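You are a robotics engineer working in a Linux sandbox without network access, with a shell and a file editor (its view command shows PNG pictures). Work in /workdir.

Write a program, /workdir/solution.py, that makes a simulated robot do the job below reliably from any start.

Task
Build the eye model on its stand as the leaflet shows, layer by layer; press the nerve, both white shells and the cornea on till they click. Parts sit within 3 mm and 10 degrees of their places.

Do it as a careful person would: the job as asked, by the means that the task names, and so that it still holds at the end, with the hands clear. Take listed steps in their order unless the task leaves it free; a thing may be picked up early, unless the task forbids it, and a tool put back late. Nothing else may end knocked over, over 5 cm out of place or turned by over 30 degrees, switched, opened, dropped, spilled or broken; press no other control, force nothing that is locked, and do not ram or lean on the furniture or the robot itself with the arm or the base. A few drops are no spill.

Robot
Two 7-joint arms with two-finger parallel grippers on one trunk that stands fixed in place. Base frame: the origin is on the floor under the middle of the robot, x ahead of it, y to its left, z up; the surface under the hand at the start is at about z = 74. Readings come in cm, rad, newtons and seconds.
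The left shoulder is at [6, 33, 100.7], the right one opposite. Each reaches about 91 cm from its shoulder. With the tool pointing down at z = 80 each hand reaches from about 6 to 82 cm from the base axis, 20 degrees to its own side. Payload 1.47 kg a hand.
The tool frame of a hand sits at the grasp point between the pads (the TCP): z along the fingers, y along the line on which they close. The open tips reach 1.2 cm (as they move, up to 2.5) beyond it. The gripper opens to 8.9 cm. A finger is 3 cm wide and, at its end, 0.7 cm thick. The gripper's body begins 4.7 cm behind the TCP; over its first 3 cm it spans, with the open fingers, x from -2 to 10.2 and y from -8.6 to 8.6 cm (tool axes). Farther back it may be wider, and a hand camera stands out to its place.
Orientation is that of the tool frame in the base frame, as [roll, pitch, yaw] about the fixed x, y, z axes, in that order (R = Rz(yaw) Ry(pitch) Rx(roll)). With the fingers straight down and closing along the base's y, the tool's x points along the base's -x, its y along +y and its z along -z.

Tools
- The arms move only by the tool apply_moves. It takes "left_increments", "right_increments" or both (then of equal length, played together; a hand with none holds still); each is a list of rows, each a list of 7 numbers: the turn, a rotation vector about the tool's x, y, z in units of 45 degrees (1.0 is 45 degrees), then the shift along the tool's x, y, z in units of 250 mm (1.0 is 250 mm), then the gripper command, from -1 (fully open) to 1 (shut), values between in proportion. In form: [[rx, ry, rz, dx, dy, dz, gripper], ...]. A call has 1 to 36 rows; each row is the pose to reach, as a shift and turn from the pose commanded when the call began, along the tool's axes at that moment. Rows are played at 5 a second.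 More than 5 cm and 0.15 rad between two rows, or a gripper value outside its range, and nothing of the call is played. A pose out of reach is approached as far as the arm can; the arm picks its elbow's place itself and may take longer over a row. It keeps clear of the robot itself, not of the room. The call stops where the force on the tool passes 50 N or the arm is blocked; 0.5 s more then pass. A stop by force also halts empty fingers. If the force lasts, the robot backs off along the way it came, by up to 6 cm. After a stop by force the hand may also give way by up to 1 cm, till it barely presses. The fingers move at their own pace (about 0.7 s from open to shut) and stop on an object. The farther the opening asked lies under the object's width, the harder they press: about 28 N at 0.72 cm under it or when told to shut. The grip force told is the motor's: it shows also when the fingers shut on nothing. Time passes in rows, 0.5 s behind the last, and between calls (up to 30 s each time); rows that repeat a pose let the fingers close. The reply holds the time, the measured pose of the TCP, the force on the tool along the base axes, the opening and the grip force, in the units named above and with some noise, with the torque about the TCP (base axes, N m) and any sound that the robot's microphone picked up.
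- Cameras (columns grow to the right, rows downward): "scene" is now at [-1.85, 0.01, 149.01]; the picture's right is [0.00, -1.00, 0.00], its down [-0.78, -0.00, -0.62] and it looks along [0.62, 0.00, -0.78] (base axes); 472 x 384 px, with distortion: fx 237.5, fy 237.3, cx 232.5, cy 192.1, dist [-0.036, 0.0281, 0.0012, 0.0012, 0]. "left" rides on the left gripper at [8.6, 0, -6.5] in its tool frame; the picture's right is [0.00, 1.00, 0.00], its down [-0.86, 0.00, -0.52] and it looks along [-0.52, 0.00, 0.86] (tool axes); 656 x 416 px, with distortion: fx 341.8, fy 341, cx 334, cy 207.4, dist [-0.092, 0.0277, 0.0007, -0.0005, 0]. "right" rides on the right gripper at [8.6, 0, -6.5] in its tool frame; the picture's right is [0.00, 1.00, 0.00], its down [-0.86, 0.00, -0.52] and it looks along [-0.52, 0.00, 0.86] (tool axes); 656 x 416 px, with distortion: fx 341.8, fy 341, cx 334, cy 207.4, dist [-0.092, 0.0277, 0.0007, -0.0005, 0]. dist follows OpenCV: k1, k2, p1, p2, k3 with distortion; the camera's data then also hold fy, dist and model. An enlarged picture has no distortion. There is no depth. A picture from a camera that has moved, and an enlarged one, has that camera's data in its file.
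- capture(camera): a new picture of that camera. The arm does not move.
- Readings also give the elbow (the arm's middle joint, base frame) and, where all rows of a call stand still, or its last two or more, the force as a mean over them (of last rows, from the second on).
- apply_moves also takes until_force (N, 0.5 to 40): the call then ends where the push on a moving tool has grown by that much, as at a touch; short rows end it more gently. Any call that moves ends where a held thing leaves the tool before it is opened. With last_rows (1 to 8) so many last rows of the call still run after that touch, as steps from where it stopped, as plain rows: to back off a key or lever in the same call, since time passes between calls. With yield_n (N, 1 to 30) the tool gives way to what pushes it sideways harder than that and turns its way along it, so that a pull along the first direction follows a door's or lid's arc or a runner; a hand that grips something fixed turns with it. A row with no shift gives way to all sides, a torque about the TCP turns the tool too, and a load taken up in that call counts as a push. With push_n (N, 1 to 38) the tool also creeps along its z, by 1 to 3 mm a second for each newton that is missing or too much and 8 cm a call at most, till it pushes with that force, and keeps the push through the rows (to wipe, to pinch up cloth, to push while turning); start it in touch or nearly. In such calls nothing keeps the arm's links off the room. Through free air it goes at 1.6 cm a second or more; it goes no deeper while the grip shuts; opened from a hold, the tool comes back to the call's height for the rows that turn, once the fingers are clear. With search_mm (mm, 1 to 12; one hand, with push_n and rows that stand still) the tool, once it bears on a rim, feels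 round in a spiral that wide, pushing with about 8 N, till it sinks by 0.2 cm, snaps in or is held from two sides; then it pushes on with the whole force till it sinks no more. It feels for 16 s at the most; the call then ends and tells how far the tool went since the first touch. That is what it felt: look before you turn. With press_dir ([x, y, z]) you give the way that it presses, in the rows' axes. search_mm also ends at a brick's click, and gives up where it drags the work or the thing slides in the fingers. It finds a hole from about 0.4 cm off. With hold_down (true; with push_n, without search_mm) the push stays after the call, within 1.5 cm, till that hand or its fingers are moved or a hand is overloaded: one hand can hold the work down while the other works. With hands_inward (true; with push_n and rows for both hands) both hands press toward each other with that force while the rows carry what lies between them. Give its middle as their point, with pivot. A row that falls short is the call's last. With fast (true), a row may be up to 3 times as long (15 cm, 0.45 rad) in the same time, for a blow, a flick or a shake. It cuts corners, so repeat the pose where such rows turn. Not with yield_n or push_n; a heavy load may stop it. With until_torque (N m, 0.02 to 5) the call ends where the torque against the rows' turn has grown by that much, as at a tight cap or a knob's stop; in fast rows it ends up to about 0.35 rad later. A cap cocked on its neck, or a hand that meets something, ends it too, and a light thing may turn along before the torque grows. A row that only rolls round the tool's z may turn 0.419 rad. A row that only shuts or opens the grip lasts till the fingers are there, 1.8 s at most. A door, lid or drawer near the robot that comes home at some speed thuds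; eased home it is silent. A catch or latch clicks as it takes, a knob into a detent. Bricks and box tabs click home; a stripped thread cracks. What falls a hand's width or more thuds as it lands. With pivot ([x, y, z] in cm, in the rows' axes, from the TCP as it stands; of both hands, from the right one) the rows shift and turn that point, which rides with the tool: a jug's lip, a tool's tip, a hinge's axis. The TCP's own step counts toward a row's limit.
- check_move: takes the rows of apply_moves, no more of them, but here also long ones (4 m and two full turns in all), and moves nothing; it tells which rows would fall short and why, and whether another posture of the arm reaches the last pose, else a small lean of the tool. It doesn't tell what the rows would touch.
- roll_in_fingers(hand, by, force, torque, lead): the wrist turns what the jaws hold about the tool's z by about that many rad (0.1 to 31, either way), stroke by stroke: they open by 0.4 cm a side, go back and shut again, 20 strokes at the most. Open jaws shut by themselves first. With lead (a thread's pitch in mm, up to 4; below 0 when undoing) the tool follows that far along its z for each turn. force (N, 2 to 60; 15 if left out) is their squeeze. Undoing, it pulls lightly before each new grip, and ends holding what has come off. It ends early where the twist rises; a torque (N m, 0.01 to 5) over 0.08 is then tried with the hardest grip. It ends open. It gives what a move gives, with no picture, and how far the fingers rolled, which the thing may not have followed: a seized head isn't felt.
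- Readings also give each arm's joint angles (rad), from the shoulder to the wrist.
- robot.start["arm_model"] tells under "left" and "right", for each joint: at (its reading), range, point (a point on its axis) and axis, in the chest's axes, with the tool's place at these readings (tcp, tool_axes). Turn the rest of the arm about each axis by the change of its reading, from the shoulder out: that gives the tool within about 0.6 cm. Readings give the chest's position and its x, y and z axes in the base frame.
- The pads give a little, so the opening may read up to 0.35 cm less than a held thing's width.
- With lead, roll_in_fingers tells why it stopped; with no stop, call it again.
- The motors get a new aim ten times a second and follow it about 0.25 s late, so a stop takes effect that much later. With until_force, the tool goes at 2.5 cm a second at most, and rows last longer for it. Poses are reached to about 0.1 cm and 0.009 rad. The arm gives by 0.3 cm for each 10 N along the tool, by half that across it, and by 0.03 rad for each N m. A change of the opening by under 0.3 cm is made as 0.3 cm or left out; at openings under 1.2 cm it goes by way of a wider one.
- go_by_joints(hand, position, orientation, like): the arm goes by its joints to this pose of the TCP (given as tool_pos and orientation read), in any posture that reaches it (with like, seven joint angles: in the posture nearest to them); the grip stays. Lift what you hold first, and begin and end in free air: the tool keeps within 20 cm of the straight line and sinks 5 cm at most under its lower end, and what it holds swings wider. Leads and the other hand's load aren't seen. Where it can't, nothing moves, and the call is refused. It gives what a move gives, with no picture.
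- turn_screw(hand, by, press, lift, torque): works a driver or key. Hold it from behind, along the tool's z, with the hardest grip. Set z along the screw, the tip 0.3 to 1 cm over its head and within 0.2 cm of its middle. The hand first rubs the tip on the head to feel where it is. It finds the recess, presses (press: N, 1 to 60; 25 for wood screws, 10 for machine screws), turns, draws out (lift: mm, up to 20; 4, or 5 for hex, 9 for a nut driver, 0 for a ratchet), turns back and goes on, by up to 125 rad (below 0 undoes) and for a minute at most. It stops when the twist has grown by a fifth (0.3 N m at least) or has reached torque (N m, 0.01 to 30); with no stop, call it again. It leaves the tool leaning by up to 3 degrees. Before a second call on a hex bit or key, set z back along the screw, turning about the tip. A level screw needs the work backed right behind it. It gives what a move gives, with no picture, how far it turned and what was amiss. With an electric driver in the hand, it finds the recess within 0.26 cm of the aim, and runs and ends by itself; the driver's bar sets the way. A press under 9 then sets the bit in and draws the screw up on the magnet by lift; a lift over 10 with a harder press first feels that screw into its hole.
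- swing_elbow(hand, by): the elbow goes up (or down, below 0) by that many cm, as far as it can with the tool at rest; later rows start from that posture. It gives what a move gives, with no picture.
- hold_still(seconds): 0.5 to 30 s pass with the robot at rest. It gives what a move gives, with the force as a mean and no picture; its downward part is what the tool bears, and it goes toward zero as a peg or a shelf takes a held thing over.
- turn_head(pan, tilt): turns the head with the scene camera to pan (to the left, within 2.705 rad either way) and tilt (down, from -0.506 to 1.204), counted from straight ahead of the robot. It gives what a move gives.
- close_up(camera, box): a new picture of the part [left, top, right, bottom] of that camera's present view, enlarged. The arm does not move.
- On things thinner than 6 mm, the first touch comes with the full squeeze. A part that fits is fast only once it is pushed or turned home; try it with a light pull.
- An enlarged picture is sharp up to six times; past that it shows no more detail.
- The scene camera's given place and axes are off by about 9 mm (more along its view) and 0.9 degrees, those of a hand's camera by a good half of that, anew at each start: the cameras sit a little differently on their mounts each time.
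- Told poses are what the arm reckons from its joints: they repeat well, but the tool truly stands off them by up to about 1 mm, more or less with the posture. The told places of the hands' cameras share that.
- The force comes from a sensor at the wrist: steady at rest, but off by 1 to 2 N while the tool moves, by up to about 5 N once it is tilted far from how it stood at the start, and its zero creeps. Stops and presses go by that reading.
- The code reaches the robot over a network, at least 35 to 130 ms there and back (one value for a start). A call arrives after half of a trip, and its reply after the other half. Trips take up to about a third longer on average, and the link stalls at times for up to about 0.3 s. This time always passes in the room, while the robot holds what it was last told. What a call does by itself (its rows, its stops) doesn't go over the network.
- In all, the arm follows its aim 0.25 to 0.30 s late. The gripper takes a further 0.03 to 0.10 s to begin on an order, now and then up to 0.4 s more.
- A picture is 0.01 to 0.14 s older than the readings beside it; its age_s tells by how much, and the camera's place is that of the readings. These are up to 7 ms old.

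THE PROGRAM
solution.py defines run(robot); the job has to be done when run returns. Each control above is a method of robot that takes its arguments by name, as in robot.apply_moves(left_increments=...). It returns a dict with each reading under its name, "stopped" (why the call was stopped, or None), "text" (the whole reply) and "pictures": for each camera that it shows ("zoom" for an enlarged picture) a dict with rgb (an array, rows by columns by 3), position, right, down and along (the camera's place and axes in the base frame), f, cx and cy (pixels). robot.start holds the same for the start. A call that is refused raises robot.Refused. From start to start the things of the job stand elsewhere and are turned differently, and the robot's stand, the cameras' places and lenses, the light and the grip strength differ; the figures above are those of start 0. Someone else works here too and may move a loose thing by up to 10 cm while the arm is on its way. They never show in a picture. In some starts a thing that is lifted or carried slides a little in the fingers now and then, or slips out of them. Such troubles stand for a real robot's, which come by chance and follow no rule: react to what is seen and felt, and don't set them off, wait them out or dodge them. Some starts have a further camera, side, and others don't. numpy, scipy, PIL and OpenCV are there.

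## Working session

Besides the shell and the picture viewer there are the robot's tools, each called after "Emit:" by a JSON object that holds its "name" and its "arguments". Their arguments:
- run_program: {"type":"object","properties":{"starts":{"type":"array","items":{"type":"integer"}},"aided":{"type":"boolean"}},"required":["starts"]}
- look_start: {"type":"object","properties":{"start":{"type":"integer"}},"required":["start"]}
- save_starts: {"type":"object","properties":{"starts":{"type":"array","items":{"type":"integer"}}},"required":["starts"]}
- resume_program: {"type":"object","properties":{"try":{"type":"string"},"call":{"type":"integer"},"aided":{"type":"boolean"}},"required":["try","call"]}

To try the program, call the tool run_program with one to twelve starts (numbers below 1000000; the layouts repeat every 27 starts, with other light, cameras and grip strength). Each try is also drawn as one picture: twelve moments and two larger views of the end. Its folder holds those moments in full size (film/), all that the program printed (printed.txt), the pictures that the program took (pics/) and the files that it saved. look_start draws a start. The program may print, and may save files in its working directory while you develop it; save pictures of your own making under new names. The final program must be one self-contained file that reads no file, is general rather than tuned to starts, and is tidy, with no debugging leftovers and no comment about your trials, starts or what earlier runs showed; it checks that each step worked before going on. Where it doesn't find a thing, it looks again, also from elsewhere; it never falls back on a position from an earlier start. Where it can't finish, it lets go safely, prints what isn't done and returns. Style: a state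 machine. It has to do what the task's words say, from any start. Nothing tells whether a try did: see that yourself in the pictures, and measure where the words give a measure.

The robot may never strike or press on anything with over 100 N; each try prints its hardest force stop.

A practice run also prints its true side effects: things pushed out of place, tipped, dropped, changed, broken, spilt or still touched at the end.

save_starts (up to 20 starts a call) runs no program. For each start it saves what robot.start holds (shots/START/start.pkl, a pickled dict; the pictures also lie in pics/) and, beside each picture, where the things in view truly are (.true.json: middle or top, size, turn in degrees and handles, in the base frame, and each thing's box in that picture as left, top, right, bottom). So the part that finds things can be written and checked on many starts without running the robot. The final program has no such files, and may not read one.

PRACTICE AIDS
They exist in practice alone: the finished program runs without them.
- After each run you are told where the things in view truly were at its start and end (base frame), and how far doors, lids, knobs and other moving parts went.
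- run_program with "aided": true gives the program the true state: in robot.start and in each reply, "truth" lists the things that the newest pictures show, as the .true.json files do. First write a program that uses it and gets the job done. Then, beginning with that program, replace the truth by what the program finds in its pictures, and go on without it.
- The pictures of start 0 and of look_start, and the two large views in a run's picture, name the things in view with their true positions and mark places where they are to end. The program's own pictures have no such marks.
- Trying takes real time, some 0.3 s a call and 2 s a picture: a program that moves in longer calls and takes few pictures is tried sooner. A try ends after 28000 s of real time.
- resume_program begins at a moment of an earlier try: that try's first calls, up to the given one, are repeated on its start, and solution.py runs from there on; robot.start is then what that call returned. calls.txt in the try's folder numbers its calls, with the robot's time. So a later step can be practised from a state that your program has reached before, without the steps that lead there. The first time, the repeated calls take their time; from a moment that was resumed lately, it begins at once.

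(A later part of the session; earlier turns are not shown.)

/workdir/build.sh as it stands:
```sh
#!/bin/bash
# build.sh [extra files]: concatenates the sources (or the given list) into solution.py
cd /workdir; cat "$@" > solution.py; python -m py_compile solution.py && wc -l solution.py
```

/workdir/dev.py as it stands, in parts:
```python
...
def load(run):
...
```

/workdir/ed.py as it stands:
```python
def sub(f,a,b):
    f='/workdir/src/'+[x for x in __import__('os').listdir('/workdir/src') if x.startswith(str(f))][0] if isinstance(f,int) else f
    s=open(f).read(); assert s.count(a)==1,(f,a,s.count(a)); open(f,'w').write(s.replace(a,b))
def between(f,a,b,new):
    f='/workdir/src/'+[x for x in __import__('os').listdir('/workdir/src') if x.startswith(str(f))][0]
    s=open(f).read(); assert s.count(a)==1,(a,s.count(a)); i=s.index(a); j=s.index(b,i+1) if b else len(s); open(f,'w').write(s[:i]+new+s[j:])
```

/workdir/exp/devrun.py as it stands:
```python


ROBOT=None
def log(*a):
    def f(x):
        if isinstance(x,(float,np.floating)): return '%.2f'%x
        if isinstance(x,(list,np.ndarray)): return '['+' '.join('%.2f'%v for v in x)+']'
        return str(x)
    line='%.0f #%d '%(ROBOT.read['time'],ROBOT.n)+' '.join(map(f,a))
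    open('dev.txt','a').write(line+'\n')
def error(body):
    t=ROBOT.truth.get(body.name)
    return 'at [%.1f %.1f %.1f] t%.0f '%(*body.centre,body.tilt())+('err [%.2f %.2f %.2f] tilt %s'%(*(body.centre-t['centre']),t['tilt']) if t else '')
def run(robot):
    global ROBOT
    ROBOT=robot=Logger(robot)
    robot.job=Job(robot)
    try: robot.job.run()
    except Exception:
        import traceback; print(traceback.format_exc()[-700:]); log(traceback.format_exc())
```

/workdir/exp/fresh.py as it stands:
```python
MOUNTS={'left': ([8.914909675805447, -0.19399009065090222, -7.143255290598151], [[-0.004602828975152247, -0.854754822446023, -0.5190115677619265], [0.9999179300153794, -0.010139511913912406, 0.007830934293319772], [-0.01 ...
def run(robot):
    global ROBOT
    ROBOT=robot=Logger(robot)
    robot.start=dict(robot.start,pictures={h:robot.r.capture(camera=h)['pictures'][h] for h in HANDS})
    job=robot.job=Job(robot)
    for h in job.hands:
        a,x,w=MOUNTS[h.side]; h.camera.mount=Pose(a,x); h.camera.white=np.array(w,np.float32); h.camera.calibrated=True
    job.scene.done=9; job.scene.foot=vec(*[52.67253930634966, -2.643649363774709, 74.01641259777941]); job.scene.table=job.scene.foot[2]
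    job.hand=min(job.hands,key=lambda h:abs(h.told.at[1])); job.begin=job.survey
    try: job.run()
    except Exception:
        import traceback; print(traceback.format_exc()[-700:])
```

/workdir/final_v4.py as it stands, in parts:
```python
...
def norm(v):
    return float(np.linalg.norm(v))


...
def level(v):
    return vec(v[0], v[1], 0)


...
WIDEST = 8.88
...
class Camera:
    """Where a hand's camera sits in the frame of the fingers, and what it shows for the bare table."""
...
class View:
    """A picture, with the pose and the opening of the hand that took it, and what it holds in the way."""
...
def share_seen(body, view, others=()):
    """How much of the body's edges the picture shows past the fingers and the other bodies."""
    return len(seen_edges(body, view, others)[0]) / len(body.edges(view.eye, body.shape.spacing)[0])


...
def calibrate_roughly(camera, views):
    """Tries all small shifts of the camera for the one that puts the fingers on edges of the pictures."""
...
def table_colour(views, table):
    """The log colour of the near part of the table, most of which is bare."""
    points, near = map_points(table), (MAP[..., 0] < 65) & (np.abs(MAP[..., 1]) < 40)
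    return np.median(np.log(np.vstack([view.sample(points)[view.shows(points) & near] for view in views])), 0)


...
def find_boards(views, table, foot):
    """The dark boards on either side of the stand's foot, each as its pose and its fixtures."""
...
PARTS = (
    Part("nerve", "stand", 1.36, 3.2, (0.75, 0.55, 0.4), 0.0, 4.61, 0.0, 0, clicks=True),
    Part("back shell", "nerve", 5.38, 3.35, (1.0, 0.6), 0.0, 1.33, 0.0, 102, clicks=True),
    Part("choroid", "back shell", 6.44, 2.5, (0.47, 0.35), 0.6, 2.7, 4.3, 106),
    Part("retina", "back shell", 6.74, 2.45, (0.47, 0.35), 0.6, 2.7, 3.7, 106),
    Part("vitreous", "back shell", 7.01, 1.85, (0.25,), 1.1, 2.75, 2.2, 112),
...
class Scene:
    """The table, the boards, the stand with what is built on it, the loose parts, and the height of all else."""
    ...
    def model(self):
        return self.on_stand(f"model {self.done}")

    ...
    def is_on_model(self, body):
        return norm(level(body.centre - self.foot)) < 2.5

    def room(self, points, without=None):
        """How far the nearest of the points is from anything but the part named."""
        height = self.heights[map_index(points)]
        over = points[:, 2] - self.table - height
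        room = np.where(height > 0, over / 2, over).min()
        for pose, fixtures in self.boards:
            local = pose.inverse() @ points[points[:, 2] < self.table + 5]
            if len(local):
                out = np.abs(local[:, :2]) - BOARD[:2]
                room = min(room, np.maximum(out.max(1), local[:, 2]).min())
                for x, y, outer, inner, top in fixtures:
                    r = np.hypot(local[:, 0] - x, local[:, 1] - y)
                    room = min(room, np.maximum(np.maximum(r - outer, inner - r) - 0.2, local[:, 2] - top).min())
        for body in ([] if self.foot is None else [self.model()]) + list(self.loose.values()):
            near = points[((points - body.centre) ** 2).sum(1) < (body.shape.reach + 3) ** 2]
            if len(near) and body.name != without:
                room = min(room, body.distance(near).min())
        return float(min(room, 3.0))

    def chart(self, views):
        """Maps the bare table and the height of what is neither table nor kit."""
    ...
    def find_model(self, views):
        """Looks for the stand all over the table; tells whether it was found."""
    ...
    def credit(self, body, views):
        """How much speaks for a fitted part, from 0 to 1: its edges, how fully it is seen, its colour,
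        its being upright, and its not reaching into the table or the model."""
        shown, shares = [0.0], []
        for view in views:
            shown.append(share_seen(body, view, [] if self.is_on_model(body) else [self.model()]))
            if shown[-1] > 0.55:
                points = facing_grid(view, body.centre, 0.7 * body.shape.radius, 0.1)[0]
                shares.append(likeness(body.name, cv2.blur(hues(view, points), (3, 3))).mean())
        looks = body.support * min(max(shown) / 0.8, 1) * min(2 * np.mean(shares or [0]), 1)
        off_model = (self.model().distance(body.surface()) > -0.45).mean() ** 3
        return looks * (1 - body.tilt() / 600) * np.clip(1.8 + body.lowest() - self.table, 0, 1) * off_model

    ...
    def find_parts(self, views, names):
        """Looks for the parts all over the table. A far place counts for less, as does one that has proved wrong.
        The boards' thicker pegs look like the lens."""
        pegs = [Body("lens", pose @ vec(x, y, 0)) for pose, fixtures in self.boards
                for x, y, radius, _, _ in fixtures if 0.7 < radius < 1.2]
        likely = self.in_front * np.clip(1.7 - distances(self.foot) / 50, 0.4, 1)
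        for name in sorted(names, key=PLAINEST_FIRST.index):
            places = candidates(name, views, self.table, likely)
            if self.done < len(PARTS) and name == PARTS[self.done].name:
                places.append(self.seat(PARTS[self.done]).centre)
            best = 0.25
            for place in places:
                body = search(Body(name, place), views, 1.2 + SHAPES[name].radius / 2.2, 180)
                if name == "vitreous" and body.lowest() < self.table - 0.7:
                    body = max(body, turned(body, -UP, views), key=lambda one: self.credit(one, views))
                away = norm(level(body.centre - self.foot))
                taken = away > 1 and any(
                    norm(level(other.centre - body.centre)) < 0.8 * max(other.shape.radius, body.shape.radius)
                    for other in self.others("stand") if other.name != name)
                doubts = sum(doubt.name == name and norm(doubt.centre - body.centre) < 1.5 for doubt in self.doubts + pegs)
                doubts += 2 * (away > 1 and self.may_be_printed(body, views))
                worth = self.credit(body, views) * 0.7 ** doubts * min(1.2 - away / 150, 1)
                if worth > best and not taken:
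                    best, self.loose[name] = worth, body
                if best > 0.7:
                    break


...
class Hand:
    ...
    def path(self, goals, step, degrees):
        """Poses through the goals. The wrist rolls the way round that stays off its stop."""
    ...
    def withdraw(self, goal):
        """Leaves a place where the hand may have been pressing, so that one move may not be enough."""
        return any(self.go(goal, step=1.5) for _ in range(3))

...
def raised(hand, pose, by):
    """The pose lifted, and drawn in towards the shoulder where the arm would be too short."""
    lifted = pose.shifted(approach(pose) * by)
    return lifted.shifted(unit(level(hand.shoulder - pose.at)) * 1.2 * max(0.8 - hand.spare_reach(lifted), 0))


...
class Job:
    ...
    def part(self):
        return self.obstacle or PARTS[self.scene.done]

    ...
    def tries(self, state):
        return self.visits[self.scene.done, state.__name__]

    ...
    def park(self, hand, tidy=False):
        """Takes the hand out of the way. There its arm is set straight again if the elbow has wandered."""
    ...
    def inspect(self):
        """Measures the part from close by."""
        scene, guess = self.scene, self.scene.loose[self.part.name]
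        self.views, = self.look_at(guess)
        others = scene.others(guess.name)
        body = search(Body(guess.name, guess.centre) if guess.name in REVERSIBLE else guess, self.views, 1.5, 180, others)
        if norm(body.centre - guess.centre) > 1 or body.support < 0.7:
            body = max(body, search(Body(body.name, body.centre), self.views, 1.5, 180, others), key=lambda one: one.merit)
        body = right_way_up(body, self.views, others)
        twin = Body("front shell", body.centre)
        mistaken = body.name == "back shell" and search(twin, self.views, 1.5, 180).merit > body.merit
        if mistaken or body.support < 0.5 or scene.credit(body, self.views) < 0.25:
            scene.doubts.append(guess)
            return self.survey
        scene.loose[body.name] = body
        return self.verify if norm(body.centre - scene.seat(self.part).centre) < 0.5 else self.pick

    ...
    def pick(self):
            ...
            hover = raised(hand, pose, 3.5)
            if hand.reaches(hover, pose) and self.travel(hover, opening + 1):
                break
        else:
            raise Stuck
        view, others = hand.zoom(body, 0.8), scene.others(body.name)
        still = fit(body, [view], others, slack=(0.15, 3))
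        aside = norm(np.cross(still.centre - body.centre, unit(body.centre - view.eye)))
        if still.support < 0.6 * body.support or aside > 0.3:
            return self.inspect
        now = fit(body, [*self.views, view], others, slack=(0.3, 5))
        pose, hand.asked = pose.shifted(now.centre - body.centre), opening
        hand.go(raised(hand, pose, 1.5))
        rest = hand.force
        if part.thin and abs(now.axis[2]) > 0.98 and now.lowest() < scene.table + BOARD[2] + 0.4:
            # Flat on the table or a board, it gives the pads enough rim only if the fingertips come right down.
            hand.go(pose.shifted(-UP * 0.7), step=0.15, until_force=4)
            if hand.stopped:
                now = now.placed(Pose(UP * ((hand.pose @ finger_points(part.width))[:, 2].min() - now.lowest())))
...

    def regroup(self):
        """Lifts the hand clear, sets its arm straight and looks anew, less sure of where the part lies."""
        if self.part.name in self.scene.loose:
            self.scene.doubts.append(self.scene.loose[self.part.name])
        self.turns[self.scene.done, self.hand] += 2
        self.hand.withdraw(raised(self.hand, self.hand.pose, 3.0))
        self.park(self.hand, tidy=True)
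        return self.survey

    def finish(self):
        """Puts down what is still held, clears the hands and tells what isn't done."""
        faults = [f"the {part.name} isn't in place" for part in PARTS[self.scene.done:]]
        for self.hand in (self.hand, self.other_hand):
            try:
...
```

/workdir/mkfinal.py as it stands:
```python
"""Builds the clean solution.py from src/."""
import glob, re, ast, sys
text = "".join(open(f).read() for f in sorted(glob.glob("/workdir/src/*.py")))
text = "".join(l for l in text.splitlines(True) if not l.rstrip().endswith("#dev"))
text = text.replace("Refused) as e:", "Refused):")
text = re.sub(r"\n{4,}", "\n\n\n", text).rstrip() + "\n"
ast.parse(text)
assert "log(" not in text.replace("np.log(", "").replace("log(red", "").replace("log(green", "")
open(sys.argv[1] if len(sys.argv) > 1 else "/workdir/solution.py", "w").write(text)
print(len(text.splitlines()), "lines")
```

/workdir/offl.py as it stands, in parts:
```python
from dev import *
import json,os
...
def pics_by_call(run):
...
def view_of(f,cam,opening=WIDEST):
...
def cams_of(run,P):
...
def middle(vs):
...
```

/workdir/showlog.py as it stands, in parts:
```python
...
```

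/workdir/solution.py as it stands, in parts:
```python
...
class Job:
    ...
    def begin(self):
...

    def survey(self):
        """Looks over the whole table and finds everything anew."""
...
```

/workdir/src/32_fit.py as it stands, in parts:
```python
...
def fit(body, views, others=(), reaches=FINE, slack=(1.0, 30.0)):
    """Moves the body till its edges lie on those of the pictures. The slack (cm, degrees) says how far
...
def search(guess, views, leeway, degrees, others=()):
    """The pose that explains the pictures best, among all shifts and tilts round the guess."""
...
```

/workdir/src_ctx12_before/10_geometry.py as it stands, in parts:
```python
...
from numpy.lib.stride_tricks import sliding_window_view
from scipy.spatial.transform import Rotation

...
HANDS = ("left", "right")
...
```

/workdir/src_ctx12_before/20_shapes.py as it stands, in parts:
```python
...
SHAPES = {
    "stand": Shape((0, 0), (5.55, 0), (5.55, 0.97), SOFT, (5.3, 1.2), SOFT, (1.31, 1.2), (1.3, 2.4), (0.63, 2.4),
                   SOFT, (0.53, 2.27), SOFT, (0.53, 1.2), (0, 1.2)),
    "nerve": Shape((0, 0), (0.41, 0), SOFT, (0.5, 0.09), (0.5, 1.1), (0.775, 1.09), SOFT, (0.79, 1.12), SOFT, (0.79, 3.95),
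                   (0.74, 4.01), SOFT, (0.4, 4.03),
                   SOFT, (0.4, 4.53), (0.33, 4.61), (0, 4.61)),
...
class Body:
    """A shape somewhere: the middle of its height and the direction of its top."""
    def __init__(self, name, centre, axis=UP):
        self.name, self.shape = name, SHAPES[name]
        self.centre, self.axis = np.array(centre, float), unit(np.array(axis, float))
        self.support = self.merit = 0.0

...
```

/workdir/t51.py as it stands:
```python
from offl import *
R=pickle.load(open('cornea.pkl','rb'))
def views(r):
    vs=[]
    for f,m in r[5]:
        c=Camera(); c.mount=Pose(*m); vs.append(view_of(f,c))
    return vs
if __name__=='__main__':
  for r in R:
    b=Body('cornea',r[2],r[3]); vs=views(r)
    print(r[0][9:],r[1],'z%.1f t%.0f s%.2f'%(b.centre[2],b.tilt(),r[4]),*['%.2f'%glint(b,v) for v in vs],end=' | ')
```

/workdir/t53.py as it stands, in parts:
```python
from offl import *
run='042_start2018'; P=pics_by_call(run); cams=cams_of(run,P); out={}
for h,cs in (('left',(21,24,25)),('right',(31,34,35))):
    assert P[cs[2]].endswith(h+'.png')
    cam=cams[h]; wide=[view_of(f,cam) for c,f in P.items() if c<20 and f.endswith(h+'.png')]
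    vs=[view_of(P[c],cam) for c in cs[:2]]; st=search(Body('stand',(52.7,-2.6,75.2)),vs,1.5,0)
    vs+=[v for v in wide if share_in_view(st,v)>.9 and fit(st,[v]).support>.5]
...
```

```bash
cd /workdir; python - <<'E'
from ed import *
sub(10,'from scipy.spatial','from scipy.linalg import eigvalsh\nfrom scipy.spatial')
sub(20,'self.support = self.merit = 0.0','self.support = self.least_support = self.merit = 0.0')
E
cat > t58.py <<'E'
# least_support on real close views (inspection pairs and verifications of the final runs) and on the phantom
from t51 import *
ls=[]
for r in R:
    vs=views(r); b=fit(Body('cornea',r[2],r[3]),vs); ls.append((round(b.least_support,2),round(b.support,2)))
print('cornea',sorted(ls)[:10])
run='049_start2024'; P=pics_by_call(run); cams=cams_of(run,P)
for cs in ((491,494),(501,504),(511,514),(521,524),(531,534),(541,544),(561,564)):
    vs=[view_of(P[c],cams['left']) for c in cs]; b=search(Body('cornea',middle(vs)),vs,1.5,180); print(cs,round(b.support,2),round(b.least_support,2))
views_=[view_of(P[c],cams['left' if P[c].endswith('left.png') else 'right']) for c in (371,374,379,382)]
for p in ((68.8,47.8,76.1),(62,-17.8,76.1)):
  for oth in ([],[Body('model 7',(57.1,-8.4,74.1+SHAPES['model 7'].height/2))]):
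    b=search(Body('cornea',p),views_,1.9,180,oth); print(p,len(oth),b.centre,round(b.support,2),round(b.least_support,2))
run='049_start2027'; P=pics_by_call(run); cams=cams_of(run,P)
for name,cs in (('iris',(446,449)),('iris',(453,)),('retina',(234,237))):
  for h in HANDS:
    vs=[view_of(P[c],cams[h]) for c in cs]; g=middle(vs) if len(vs)>1 else g
    b=search(Body(name,g),vs,1.5,180); print(name,cs,h,round(b.support,2),round(b.least_support,2))
E
python t58.py
```

```text
cornea [(np.float64(0.48), 0.64), (np.float64(0.49), 0.59), (np.float64(0.5), 0.65), (np.float64(0.5), 0.66), (np.float64(0.52), 0.62), (np.float64(0.53), 0.64), (np.float64(0.55), 0.64), (np.float64(0.55), 0.65), (np.float64(0.6), 0.7), (np.float64(0.63), 0.69)]
(491, 494) 0.55 0.15
(501, 504) 0.52 0.13
(511, 514) 0.48 0.1
(521, 524) 0.52 0.1
(531, 534) 0.53 0.12
(541, 544) 0.53 0.1
(561, 564) 0.48 0.13
(68.8, 47.8, 76.1) 0 [67.41 48.37 76.04] 0.59 0.2
(68.8, 47.8, 76.1) 1 [67.41 48.37 76.04] 0.59 0.2
(62, -17.8, 76.1) 0 [ 61.96 -17.87  75.6 ] 0.41 0.34
(62, -17.8, 76.1) 1 [ 61.96 -17.86  75.54] 0.48 0.34
iris (446, 449) left 0.91 0.84
iris (446, 449) right 0.7 0.52
iris (453,) left 0.94 0.81
iris (453,) right 0.95 0.87
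retina (234, 237) left 0.71 0.62
retina (234, 237) right 0.71 0.63
```

```bash
cd /workdir; python - <<'E'
from ed import *
sub(36,'''    def room(self, points, without=None):''','''    def screens(self, body):
        """What may hide a body that lies beside the model."""
        return [] if self.is_on_model(body) else [self.model()]

    def room(self, points, without=None):''')
sub(36,'share_seen(body, view, [] if self.is_on_model(body) else [self.model()])','share_seen(body, view, self.screens(body))')
sub(36,'''        looks = body.support * min(max(shown)''','''        edges = min(body.support, 1.5 * body.least_support)  # any straight line backs some of them, but not all round
        looks = edges * min(max(shown)''')
sub(36,'''                body = search(Body(name, place), views, 1.2 + SHAPES[name].radius / 2.2, 180)
''','''                guess = Body(name, place)
                body = search(guess, views, 1.2 + SHAPES[name].radius / 2.2, 180, self.screens(guess))
''')
sub(36,'norm(doubt.centre - body.centre) < 1.5','norm(level(doubt.centre - body.centre)) < 1.5')
sub(60,'''        if still.support < 0.6 * body.support or aside > 0.3:
            return self.inspect
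''','''        if still.support < 0.6 * body.support or aside > 0.3:
            return self.inspect if self.tries(self.pick) % 3 else self.doubt
''')
sub(60,'''            scene.doubts.append(guess)
            return self.survey
        scene.loose[body.name] = body''','''            return self.doubt
        scene.loose[body.name] = body''')
sub(60,'''    def regroup(self):
        """Lifts the hand clear, sets its arm straight and looks anew, less sure of where the part lies."""
        if self.part.name in self.scene.loose:
            self.scene.doubts.append(self.scene.loose[self.part.name])
        self.turns[self.scene.done, self.hand] += 2
        self.hand.withdraw(raised(self.hand, self.hand.pose, 3.0))
        self.park(self.hand, tidy=True)
        return self.survey
''','''    def regroup(self):
        """Lifts the hand clear and sets its arm straight."""
        self.turns[self.scene.done, self.hand] += 2
        self.hand.withdraw(raised(self.hand, self.hand.pose, 3.0))
        self.park(self.hand, tidy=True)
        return self.doubt

    def doubt(self):
        """Marks the place at which the part was taken to lie as less likely, and looks anew."""
        if self.part.name in self.scene.loose:
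            self.scene.doubts.append(self.scene.loose[self.part.name])
        return self.survey
''')
E
cat > t59.py <<'E'
import sys,glob,os,pickle,importlib.util,numpy as np
from multiprocessing import Pool
from offl import *
spec=importlib.util.spec_from_file_location('old','final_v4.py'); old=importlib.util.module_from_spec(spec); spec.loader.exec_module(old)
import dev
def one(run):
    P=pics_by_call(run); caps=[c for c,f in P.items() if 'zoom' not in f]
    groups=[caps[:4]]; 
    for c in caps[6:]:
        if len(groups)>1 and c-groups[-1][-1]<9: groups[-1].append(c)
        else: groups.append([c])
    ver=[c for c in P if all(c+d in P and 'zoom' in P[c+d] for d in (0,1,4,5)) and c+2 not in P and c-1 not in P]
    out=[]
    for g in groups:
        if len(g)<4: continue
        again=[c for c in ver if any(0<c-h[-1]<12 for h in groups[1:])]
        done=min(len([c for c in ver if c<g[0] and c not in again]),9)
        res=[]
        for M in (old,dev):
            cams={h:M.Camera() for h in HANDS}
            def vw(c):
                f=P[c]; d=json.load(open(f[:-4]+'.json')); d['rgb']=np.array(Image.open(f).convert('RGB')); return M.View(d,cams['left' if f.endswith('left.png') else 'right'],WIDEST)
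            for h in HANDS:
                vs=[vw(c) for c in caps[:4] if P[c].endswith(h+'.png')]
                if not vs: break
                M.calibrate_roughly(cams[h],vs); cams[h].white=M.table_colour(vs,74.0)
            else:
                V=[vw(c) for c in g]; S=M.Scene(); S.done=done
                if not S.find_model(V): res.append({}); continue
                S.boards=M.find_boards(V,S.table,S.foot); S.chart(V); S.find_parts(V,[p.name for p in M.PARTS[done:]])
                res.append({k:(b.centre,S.credit(b,V),getattr(b,'least_support',0)/b.support) for k,b in S.loose.items()})
        if len(res)==2: out.append((run,g[0],done,*res))
    return out
if __name__=='__main__':
    runs=[os.path.basename(d) for k in sys.argv[1:] for d in sorted(glob.glob(f'runs/{k}_start*'))]
    with Pool(2) as p: R=sum(p.map(one,runs,1),[])
    pickle.dump(R,open('/tmp/t59.pkl','wb')); n=0
    for run,c,done,a,b in R:
        for k in set(a)|set(b):
            n+=1
            if k not in a or k not in b or norm(a[k][0]-b[k][0])>0.8 or b[k][1]<a[k][1]-0.05:
                print(run,c,done,k,*[(x[k][0].round(1),round(float(x[k][1]),2),round(float(x[k][2]),2)) if k in x else None for x in (a,b)])
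    print(len(R),'surveys',n,'parts', np.percentile([v[2] for r in R for v in r[4].values()],(0,1,5,25,50)))
E
export OMP_NUM_THREADS=1 OPENBLAS_NUM_THREADS=1; time python t59.py 040 042 049
```

```text
Still running in the background as job /tmp/bash_jobs.1000/02778c1b6ee6 (pid 5923).
```

```bash
cd /workdir; J=/tmp/bash_jobs.1000/02778c1b6ee6; ls $J; cat $J/rc $J/stdout $J/stderr 2>/dev/null; pgrep -af t59; diff -r src src_ctx12_before | grep -c '^[<>]'; cmp solution.py final_v4.py && echo solution is v4
```

```text
pid
stderr
stdout
waiter
41
solution is v4
```

```bash
J=/tmp/bash_jobs.1000/02778c1b6ee6; cat $J/stdout $J/stderr
```

```text
040_start2003 5 0 cornea (array([48.2, -2.6, 75.6]), 0.72, 0.0) (array([48.2, -2.6, 75.6]), 0.65, 0.6)
049_start2024 371 7 cornea (array([67.3, 48.5, 76. ]), 0.57, 0.0) (array([ 62. , -17.9,  75.5]), 0.49, 0.72)
48 surveys 416 parts [0.6  0.73 0.8  0.87 0.92]

real	14m13.826s
user	27m18.674s
sys	0m14.187s
```

```bash
cd /workdir; sed -e "s/042_start2018/049_start2024/; s/(21,24,25)/(22,25,26)/; s/(31,34,35)/(32,35,36)/; s/(52.7,-2.6,75.2)/(57,-8.3,75.2)/" t53.py > t60.py
python - <<'E'
s=open('/workdir/t60.py').read()
s=s.replace("job.begin=job.survey","""job.begin=lambda: (job.survey(), job.scene.loose.update(cornea=Body('cornea',(67.5,48.1,76.1),(.32,.59,.75))), job.choose)[-1]""")
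s=s.replace("    try: job.run()","    job.begin.__name__='begin'\n    try: job.run()")
open('/workdir/t60.py','w').write(s)
E
python t60.py && ./build.sh src/*.py exp/logger.py exp/devrun.py exp/fresh.py; tail -12 solution.py | cut -c1-200
```

```text
[57.11 -8.41 75.28]
[57.12 -8.41 75.32]
2047 solution.py
def run(robot):
    global ROBOT
    ROBOT=robot=Logger(robot)
    job=robot.job=Job(robot)
    for h in job.hands:
        a,x,w=MOUNTS[h.side]; h.camera.mount=Pose(a,x); h.camera.white=np.array(w,np.float32); h.camera.calibrated=True
    job.scene.done=9; job.scene.foot=vec(*[57.11952674070842, -8.410599231526016, 74.12160518918373]); job.scene.table=job.scene.foot[2]
    job.hand=min(job.hands,key=lambda h:abs(h.told.at[1])); job.begin=lambda: (job.survey(), job.scene.loose.update(cornea=Body('cornea',(67.5,48.1,76.1),(.32,.59,.75))), job.choose)[-1]
    job.begin.__name__='begin'
    try: job.run()
    except Exception:
        import traceback; print(traceback.format_exc()[-700:])
```

Emit:
{"name": "resume_program", "arguments": {"try": "049_start2024", "call": 485}}

```text
start 2024: the program ran to its end; ended at 626 s after 16 calls; force stops 0; side effects: none; picture: runs/050_start2024/film.png
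truly, at the start (base frame, cm): model stand middle [57.0, -8.3, 75.2], turned -81.0 degrees; choroid cup middle [71.7, 2.0, 75.7], turned -88.0 degrees; retina cup middle [72.4, -21.2, 75.7], turned -116.0 degrees; vitreous body middle [64.0, -25.3, 76.2], turned 29.0 degrees; model lens middle [55.5, -22.2, 76.0], turned -90.0 degrees; ciliary ring middle [53.1, 19.8, 75.1], turned -110.0 degrees; iris disc middle [60.7, 6.8, 75.8], turned -90.0 degrees; optic nerve middle [57.3, 9.7, 75.6], turned 8.0 degrees; back sclera shell middle [68.0, 16.3, 76.5], turned -55.0 degrees; front sclera shell middle [67.9, -34.8, 76.1], turned -149.0 degrees; cornea middle [61.9, -17.7, 75.3], turned 108.0 degrees; left model board middle [61.7, 11.3, 74.9], turned -90.0 degrees; right model board middle [61.7, -26.7, 74.8], turned -90.0 degrees; orange t-shirt middle [60.2, 38.7, 76.8], its own corners (two of the hem, then the upper outer ends) [[53.9, 40.5, 74.2], [56.8, 31.8, 74.2], [59.8, 29.1, 74.1], [55.8, 46.9, 74.1]], the middle of its top edge [70.2, 36.6, 74.2], 20% lying open
truly, at the end (base frame, cm): model stand middle [57.0, -8.3, 75.2], turned -81.0 degrees; model lens middle [57.0, -8.3, 84.0], turned -79.0 degrees; ciliary ring middle [57.0, -8.2, 84.2], turned 136.0 degrees; iris disc middle [57.0, -8.2, 84.7], turned 155.0 degrees; optic nerve middle [57.0, -8.3, 77.7], turned -170.0 degrees; back sclera shell middle [57.0, -8.3, 81.1], turned -70.0 degrees; front sclera shell middle [57.0, -8.3, 84.1], turned -124.0 degrees; cornea middle [61.9, -17.7, 75.3], turned 108.0 degrees; orange t-shirt middle [60.2, 38.7, 76.8], its own corners (two of the hem, then the upper outer ends) [[53.9, 40.5, 74.2], [56.8, 31.8, 74.2], [59.8, 29.1, 74.1], [55.8,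 46.9, 74.1]], the middle of its top edge [70.2, 36.6, 74.2], 20% lying open; right model board middle [61.7, -26.7, 74.8], turned -90.0 degrees
(poses, 4)):
                                            ~~~~~~~~~~~~~~~~^^^^^^^^^^
  File "solution.py", line 1290, in cheapest_first
    heapq.heappush(heap, (cost + extra_cost(options[k][1]), k, True))
                                 ~~~~~~~~~~^^^^^^^^^^^^^^^
  File "solution.py", line 1314, in extra_cost
    hidden = 0 if scene.is_on_model(body) else 1 - share_seen(body, hand.outlook(pose), scene.others(body.name))
                                                                    ~~~~~~~~~~~~^^^^^^
  File "solution.py", line 1069, in outlook
    view = View(self.start["pictures"][self.side], self.camera, self.opening)
                ~~~~~~~~~~~~~~~~~~~~~~^^^^^^^^^^^
KeyError: 'left'
```

```bash
cd /workdir; grep -n 'start\b' src/40_hand.py; python - <<'E'
s=open('/workdir/exp/fresh.py').read()
s=s.replace("        a,x,w=MOUNTS","        h.start={**h.start,'pictures':robot.capture(camera=h.side)['pictures']} if False else h.start\n        a,x,w=MOUNTS") if False else s
E
sed -n 1,75p src/40_hand.py; cat exp/logger.py | head -40
```

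```text
24:        self.robot, self.readings, self.clicked = robot, robot.start, False
39:        self.start = link.robot.start
40:        self.shoulder = vec(*self.start["chest position"]) + self.start["arm_model"][side]["point"][0]
76:        view = View(self.start["pictures"][self.side], self.camera, self.opening)
# ---------------------------------------------------------------- the hands

FINGERS_DOWN = np.diag([-1.0, 1.0, -1.0])
TIDY_POSTURE = [0.1, -0.3, 0.0, 2.2, 0.0, 1.2, -2.6]


def tool_axes(yaw, lean=0.0):
    """Fingers down with the camera towards the robot, turned by yaw; a lean lowers the camera."""
    return turn(UP, yaw) @ FINGERS_DOWN @ turn(Y, -lean)


class Slipped(Exception):
    """What a hand held has left its fingers."""


class Stuck(Exception):
    """An arm has met something, or finds no way on from where it is."""


class Link:
    """The robot's controls. It keeps the newest readings, and whether a click was heard."""

    def __init__(self, robot):
        self.robot, self.readings, self.clicked = robot, robot.start, False

    def call(self, control, **arguments):
        reply = getattr(self.robot, control)(**arguments)
        self.clicked |= any(word in str(reply.get("heard")) for word in ("snap", "click"))
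        if "left_tool_pos" in reply:
            self.readings = reply
        return reply


class Hand:
    """One arm. Poses are those of the fingers, as the hand's camera reports them. What it holds is in its own frame."""

    def __init__(self, link, side):
        self.link, self.side, self.sign = link, side, 1 if side == "left" else -1
        self.start = link.robot.start
        self.shoulder = vec(*self.start["chest position"]) + self.start["arm_model"][side]["point"][0]
        self.camera, self.offset, self.asked, self.held, self.stopped = Camera(), Pose(), WIDEST, None, None

    def _read(self, name):
        return self.link.readings[f"{self.side}_{name}"]

    @property
    def told(self):
        return Pose(self._read("tool_pos"), Rotation.from_euler("xyz", self._read("orientation")).as_matrix())

    @property
    def pose(self):
        return self.told @ self.offset

    @property
    def opening(self):
        return self._read("opening")

    @property
    def force(self):
        return vec(*self._read("ft_force"))

    @property
    def joints(self):
        return self._read("joint angles")

    def _view(self, picture, held=None):
        view = View(picture, self.camera, self.opening, held)
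        self.offset = self.told.inverse() @ view.tool
        return view

    def look(self):
        return self._view(self.link.call("capture", camera=self.side)["pictures"][self.side], self.held)

    def outlook(self, pose):
        """The camera's field of view in that pose."""
import pickle, time
np.set_printoptions(suppress=True, linewidth=200, precision=2)
class Logger:
    """dev only: records calls and pictures"""
    def __init__(s, robot):
        s.r=robot; s.start=robot.start; s.Refused=robot.Refused; s.tag=''; s.f=open('log.pkl','wb'); s.n=0; s.read={k:v for k,v in robot.start.items() if k not in('pictures','text')}
        pickle.dump(dict(call='start',reply=robot.start),s.f); s.truth={}; s.note(robot.start)
    def note(s,r):
        for t in r.get('truth') or []: s.truth[NAMES.get(t['name'],t['name'])]=t
    def state(s):
        j=s.job; S=j.scene; b=lambda b:b and (b.name,b.centre,b.axis)
        return dict(foot=S.foot,done=S.done,table=S.table,loose=[b(x) for x in S.loose.values()],boards=[(p.at,p.axes,f) for p,f in S.boards],side=j.hand.side,
            **{h.side:((h.camera.mount.at,h.camera.mount.axes),h.camera.white,b(h.held),(h.offset.at,h.offset.axes)) for h in j.hands})
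    def __getattr__(s,name):
        def call(**kw):
            r=getattr(s.r,name)(**kw); s.n+=1; s.note(r)
            if 'left_tool_pos' in r: s.read={k:v for k,v in r.items() if k not in('pictures','text')}
            pickle.dump(dict(state=s.state(),call=name,n=s.n,kw=kw,reply=dict(r),tag=s.tag,read=s.read),s.f); s.f.flush()
            return r
        return call
NAMES={'model stand':'stand','choroid cup':'choroid','retina cup':'retina','vitreous body':'vitreous','model lens':'lens','ciliary ring':'ring','iris disc':'iris','optic nerve':'nerve','back sclera shell':'back shell','front sclera shell':'front shell','cornea':'cornea'}
```

Emit:
{"name": "resume_program", "arguments": {"try": "049_start2024", "call": 483}}

```text
start 2024: the program ran to its end; ended at 627 s after 16 calls; force stops 0; side effects: none; picture: runs/051_start2024/film.png
truly, at the start (base frame, cm): model stand middle [57.0, -8.3, 75.2], turned -81.0 degrees; choroid cup middle [71.7, 2.0, 75.7], turned -88.0 degrees; retina cup middle [72.4, -21.2, 75.7], turned -116.0 degrees; vitreous body middle [64.0, -25.3, 76.2], turned 29.0 degrees; model lens middle [55.5, -22.2, 76.0], turned -90.0 degrees; ciliary ring middle [53.1, 19.8, 75.1], turned -110.0 degrees; iris disc middle [60.7, 6.8, 75.8], turned -90.0 degrees; optic nerve middle [57.3, 9.7, 75.6], turned 8.0 degrees; back sclera shell middle [68.0, 16.3, 76.5], turned -55.0 degrees; front sclera shell middle [67.9, -34.8, 76.1], turned -149.0 degrees; cornea middle [61.9, -17.7, 75.3], turned 108.0 degrees; left model board middle [61.7, 11.3, 74.9], turned -90.0 degrees; right model board middle [61.7, -26.7, 74.8], turned -90.0 degrees; orange t-shirt middle [60.2, 38.7, 76.8], its own corners (two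 of the hem, then the upper outer ends) [[53.9, 40.5, 74.2], [56.8, 31.8, 74.2], [59.8, 29.1, 74.1], [55.8, 46.9, 74.1]], the middle of its top edge [70.2, 36.6, 74.2], 20% lying open
truly, at the end (base frame, cm): model stand middle [57.0, -8.3, 75.2], turned -81.0 degrees; model lens middle [57.0, -8.3, 84.0], turned -79.0 degrees; ciliary ring middle [57.0, -8.2, 84.2], turned 136.0 degrees; iris disc middle [57.0, -8.2, 84.7], turned 155.0 degrees; optic nerve middle [57.0, -8.3, 77.7], turned -170.0 degrees; back sclera shell middle [57.0, -8.3, 81.1], turned -70.0 degrees; front sclera shell middle [57.0, -8.3, 84.1], turned -124.0 degrees; cornea middle [61.9, -17.7, 75.3], turned 108.0 degrees; orange t-shirt middle [60.2, 38.7, 76.8], its own corners (two of the hem, then the upper outer ends) [[53.9, 40.5, 74.2], [56.8, 31.8, 74.2], [59.8, 29.1, 74.1], [55.8, 46.9, 74.1]], the middle of its top edge [70.2, 36.6, 74.2], 20% lying open; right model board middle [61.7, -26.7, 74.8], turned -90.0 degrees
(poses, 4)):
                                            ~~~~~~~~~~~~~~~~^^^^^^^^^^
  File "solution.py", line 1290, in cheapest_first
    heapq.heappush(heap, (cost + extra_cost(options[k][1]), k, True))
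                                 ~~~~~~~~~~^^^^^^^^^^^^^^^
  File "solution.py", line 1314, in extra_cost
    hidden = 0 if scene.is_on_model(body) else 1 - share_seen(body, hand.outlook(pose), scene.others(body.name))
                                                                    ~~~~~~~~~~~~^^^^^^
  File "solution.py", line 1069, in outlook
    view = View(self.start["pictures"][self.side], self.camera, self.opening)
                ~~~~~~~~~~~~~~~~~~~~~~^^^^^^^^^^^
KeyError: 'left'
```

```bash
cd /workdir; python - <<'E'
s=open('/workdir/exp/fresh.py').read()
s=s.replace("        a,x,w=MOUNTS","        h.start={**h.start,'pictures':robot.r.capture(camera=h.side)['pictures']}\n        a,x,w=MOUNTS")
open('/workdir/exp/fresh.py','w').write(s)
E
./build.sh src/*.py exp/logger.py exp/devrun.py exp/fresh.py
```

```text
2048 solution.py
```

Emit:
{"name": "resume_program", "arguments": {"try": "049_start2024", "call": 483}}

```text
start 2024: the program ran to its end; ended at 743 s after 114 calls; force stops 0; side effects: none; picture: runs/052_start2024/film.png
truly, at the start (base frame, cm): model stand middle [57.0, -8.3, 75.2], turned -81.0 degrees; choroid cup middle [71.7, 2.0, 75.7], turned -88.0 degrees; retina cup middle [72.4, -21.2, 75.7], turned -116.0 degrees; vitreous body middle [64.0, -25.3, 76.2], turned 29.0 degrees; model lens middle [55.5, -22.2, 76.0], turned -90.0 degrees; ciliary ring middle [53.1, 19.8, 75.1], turned -110.0 degrees; iris disc middle [60.7, 6.8, 75.8], turned -90.0 degrees; optic nerve middle [57.3, 9.7, 75.6], turned 8.0 degrees; back sclera shell middle [68.0, 16.3, 76.5], turned -55.0 degrees; front sclera shell middle [67.9, -34.8, 76.1], turned -149.0 degrees; cornea middle [61.9, -17.7, 75.3], turned 108.0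 degrees; left model board middle [61.7, 11.3, 74.9], turned -90.0 degrees; right model board middle [61.7, -26.7, 74.8], turned -90.0 degrees; orange t-shirt middle [60.2, 38.7, 76.8], its own corners (two of the hem, then the upper outer ends) [[53.9, 40.5, 74.2], [56.8, 31.8, 74.2], [59.8, 29.1, 74.1], [55.8, 46.9, 74.1]], the middle of its top edge [70.2, 36.6, 74.2], 20% lying open
truly, at the end (base frame, cm): model stand middle [57.0, -8.3, 75.2], turned -81.0 degrees; model lens middle [57.0, -8.2, 84.0], turned -79.0 degrees; ciliary ring middle [57.0, -8.2, 84.2], turned 136.0 degrees; iris disc middle [57.0, -8.2, 84.7], turned 155.0 degrees; optic nerve middle [57.0, -8.3, 77.7], turned -170.0 degrees; back sclera shell middle [57.0, -8.3, 81.1], turned -70.0 degrees; front sclera shell middle [57.0, -8.3, 84.1], turned -124.0 degrees; cornea middle [57.0, -8.3, 85.8], turned 114.0 degrees; orange t-shirt middle [60.2, 38.7, 76.8], its own corners (two of the hem, then the upper outer ends) [[53.9, 40.5, 74.2], [56.8, 31.8, 74.2], [59.8, 29.1, 74.1], [55.8, 46.9, 74.1]], the middle of its top edge [70.2, 36.6, 74.2], 20% lying open; right model board middle [61.7, -26.7, 74.8], turned -90.0 degrees
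The eye model is built.
```

```bash
cd /workdir; grep -E ' > |inspect|found' runs/052_start2024/dev.txt | cut -c1-110 | head -16; python mkfinal.py; python unused.py solution.py; cp solution.py final_v5.py; cp -r src src_ctx12a; wc -l solution.py; grep -nE 'log\(|#dev|open\(|pickle|truth' solution.py; diff final_v4.py final_v5.py
```

```text
609 #0 > begin right
627 #16 found cornea 0.73 at [62.1 -17.9 75.3] t40 
627 #16 > choose right
627 #16 > inspect left
636 #22 inspect cornea [-0.00 -0.82 -0.57] 0.52 0.17 at [66.7 48.6 78.1] t125 
636 #22 > doubt left
636 #22 > survey left
654 #38 found cornea 0.72 at [62.2 -17.9 75.2] t41 
654 #38 > review left
654 #38 > choose left
654 #38 > inspect right
666 #44 inspect cornea [-0.00 0.64 0.77] 0.85 0.79 at [62.0 -17.8 75.4] t40 
666 #44 > pick right
678 #52 > carry right
678 #53 > relay right
686 #59 > choose right
1962 lines
undefined set()
1962 solution.py
389:            tint = cv2.GaussianBlur(np.log(profile) @ GLASS_TINT, (5, 1), 0.8)
492:        maps = np.where(view.shows(points), self._edge_maps(np.log(image), name in GLASS) - 0.3, 0)
577:    spots = cv2.morphologyEx(np.log(view.sample(points)).mean(2), cv2.MORPH_TOPHAT, np.ones((11, 11)))
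587:    shade = np.log(view.sample(iris.centre + points)).mean((0, 2))
655:            score = score + np.tanh(2 * np.abs(np.log(one / other).mean(2))).sum(1)
665:# Ranges of log(red / green), log(green / blue) and log brightness, each relative to the bare table.
715:    return np.median(np.log(np.vstack([view.sample(points)[view.shows(points) & near] for view in views])), 0)
719:    colour = np.log(view.sample(points)) - view.camera.white
17a18
> from scipy.linalg import eigvalsh
244c245
<         self.support = self.merit = 0.0
---
>         self.support = self.least_support = self.merit = 0.0
437c438,439
<     the first guess may be off. The result tells how much of its edges was found (support, 0 to 1)."""
---
>     the first guess may be off. The result tells how much of its edges was found (support, 0 to 1),
>     and the same for the direction in which that is least."""
444c446
<         found = []
---
>         found, ways = [], []
457a460
>             ways.append(across)
461c464
<     found = np.concatenate(found or [[0.0]])
---
>     found, ways = np.concatenate(found or [[0.0]]), np.vstack(ways or [X])
462a466
>     body.least_support = eigvalsh(ways.T * found @ ways + np.eye(3) / 10, ways.T @ ways + np.eye(3) / 10)[0]
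883a888,891
>     def screens(self, body):
>         """What may hide a body that lies beside the model."""
>         return [] if self.is_on_model(body) else [self.model()]
> 
940c948
<             shown.append(share_seen(body, view, [] if self.is_on_model(body) else [self.model()]))
---
>             shown.append(share_seen(body, view, self.screens(body)))
944c952,953
<         looks = body.support * min(max(shown) / 0.8, 1) * min(2 * np.mean(shares or [0]), 1)
---
>         edges = min(body.support, 1.5 * body.least_support)  # any straight line backs some of them, but not all round
>         looks = edges * min(max(shown) / 0.8, 1) * min(2 * np.mean(shares or [0]), 1)
965c974,975
<                 body = search(Body(name, place), views, 1.2 + SHAPES[name].radius / 2.2, 180)
---
>                 guess = Body(name, place)
>                 body = search(guess, views, 1.2 + SHAPES[name].radius / 2.2, 180, self.screens(guess))
972c982
<                 doubts = sum(doubt.name == name and norm(doubt.centre - body.centre) < 1.5 for doubt in self.doubts + pegs)
---
>                 doubts = sum(doubt.name == name and norm(level(doubt.centre - body.centre)) < 1.5 for doubt in self.doubts + pegs)
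1735,1736c1745
<             scene.doubts.append(guess)
<             return self.survey
---
>             return self.doubt
1756c1765
<             return self.inspect
---
>             return self.inspect if self.tries(self.pick) % 3 else self.doubt
1927,1929c1936
<         """Lifts the hand clear, sets its arm straight and looks anew, less sure of where the part lies."""
<         if self.part.name in self.scene.loose:
<             self.scene.doubts.append(self.scene.loose[self.part.name])
---
>         """Lifts the hand clear and sets its arm straight."""
1932a1940,1945
>         return self.doubt
> 
>     def doubt(self):
>         """Marks the place at which the part was taken to lie as less likely, and looks anew."""
>         if self.part.name in self.scene.loose:
>             self.scene.doubts.append(self.scene.loose[self.part.name])
```

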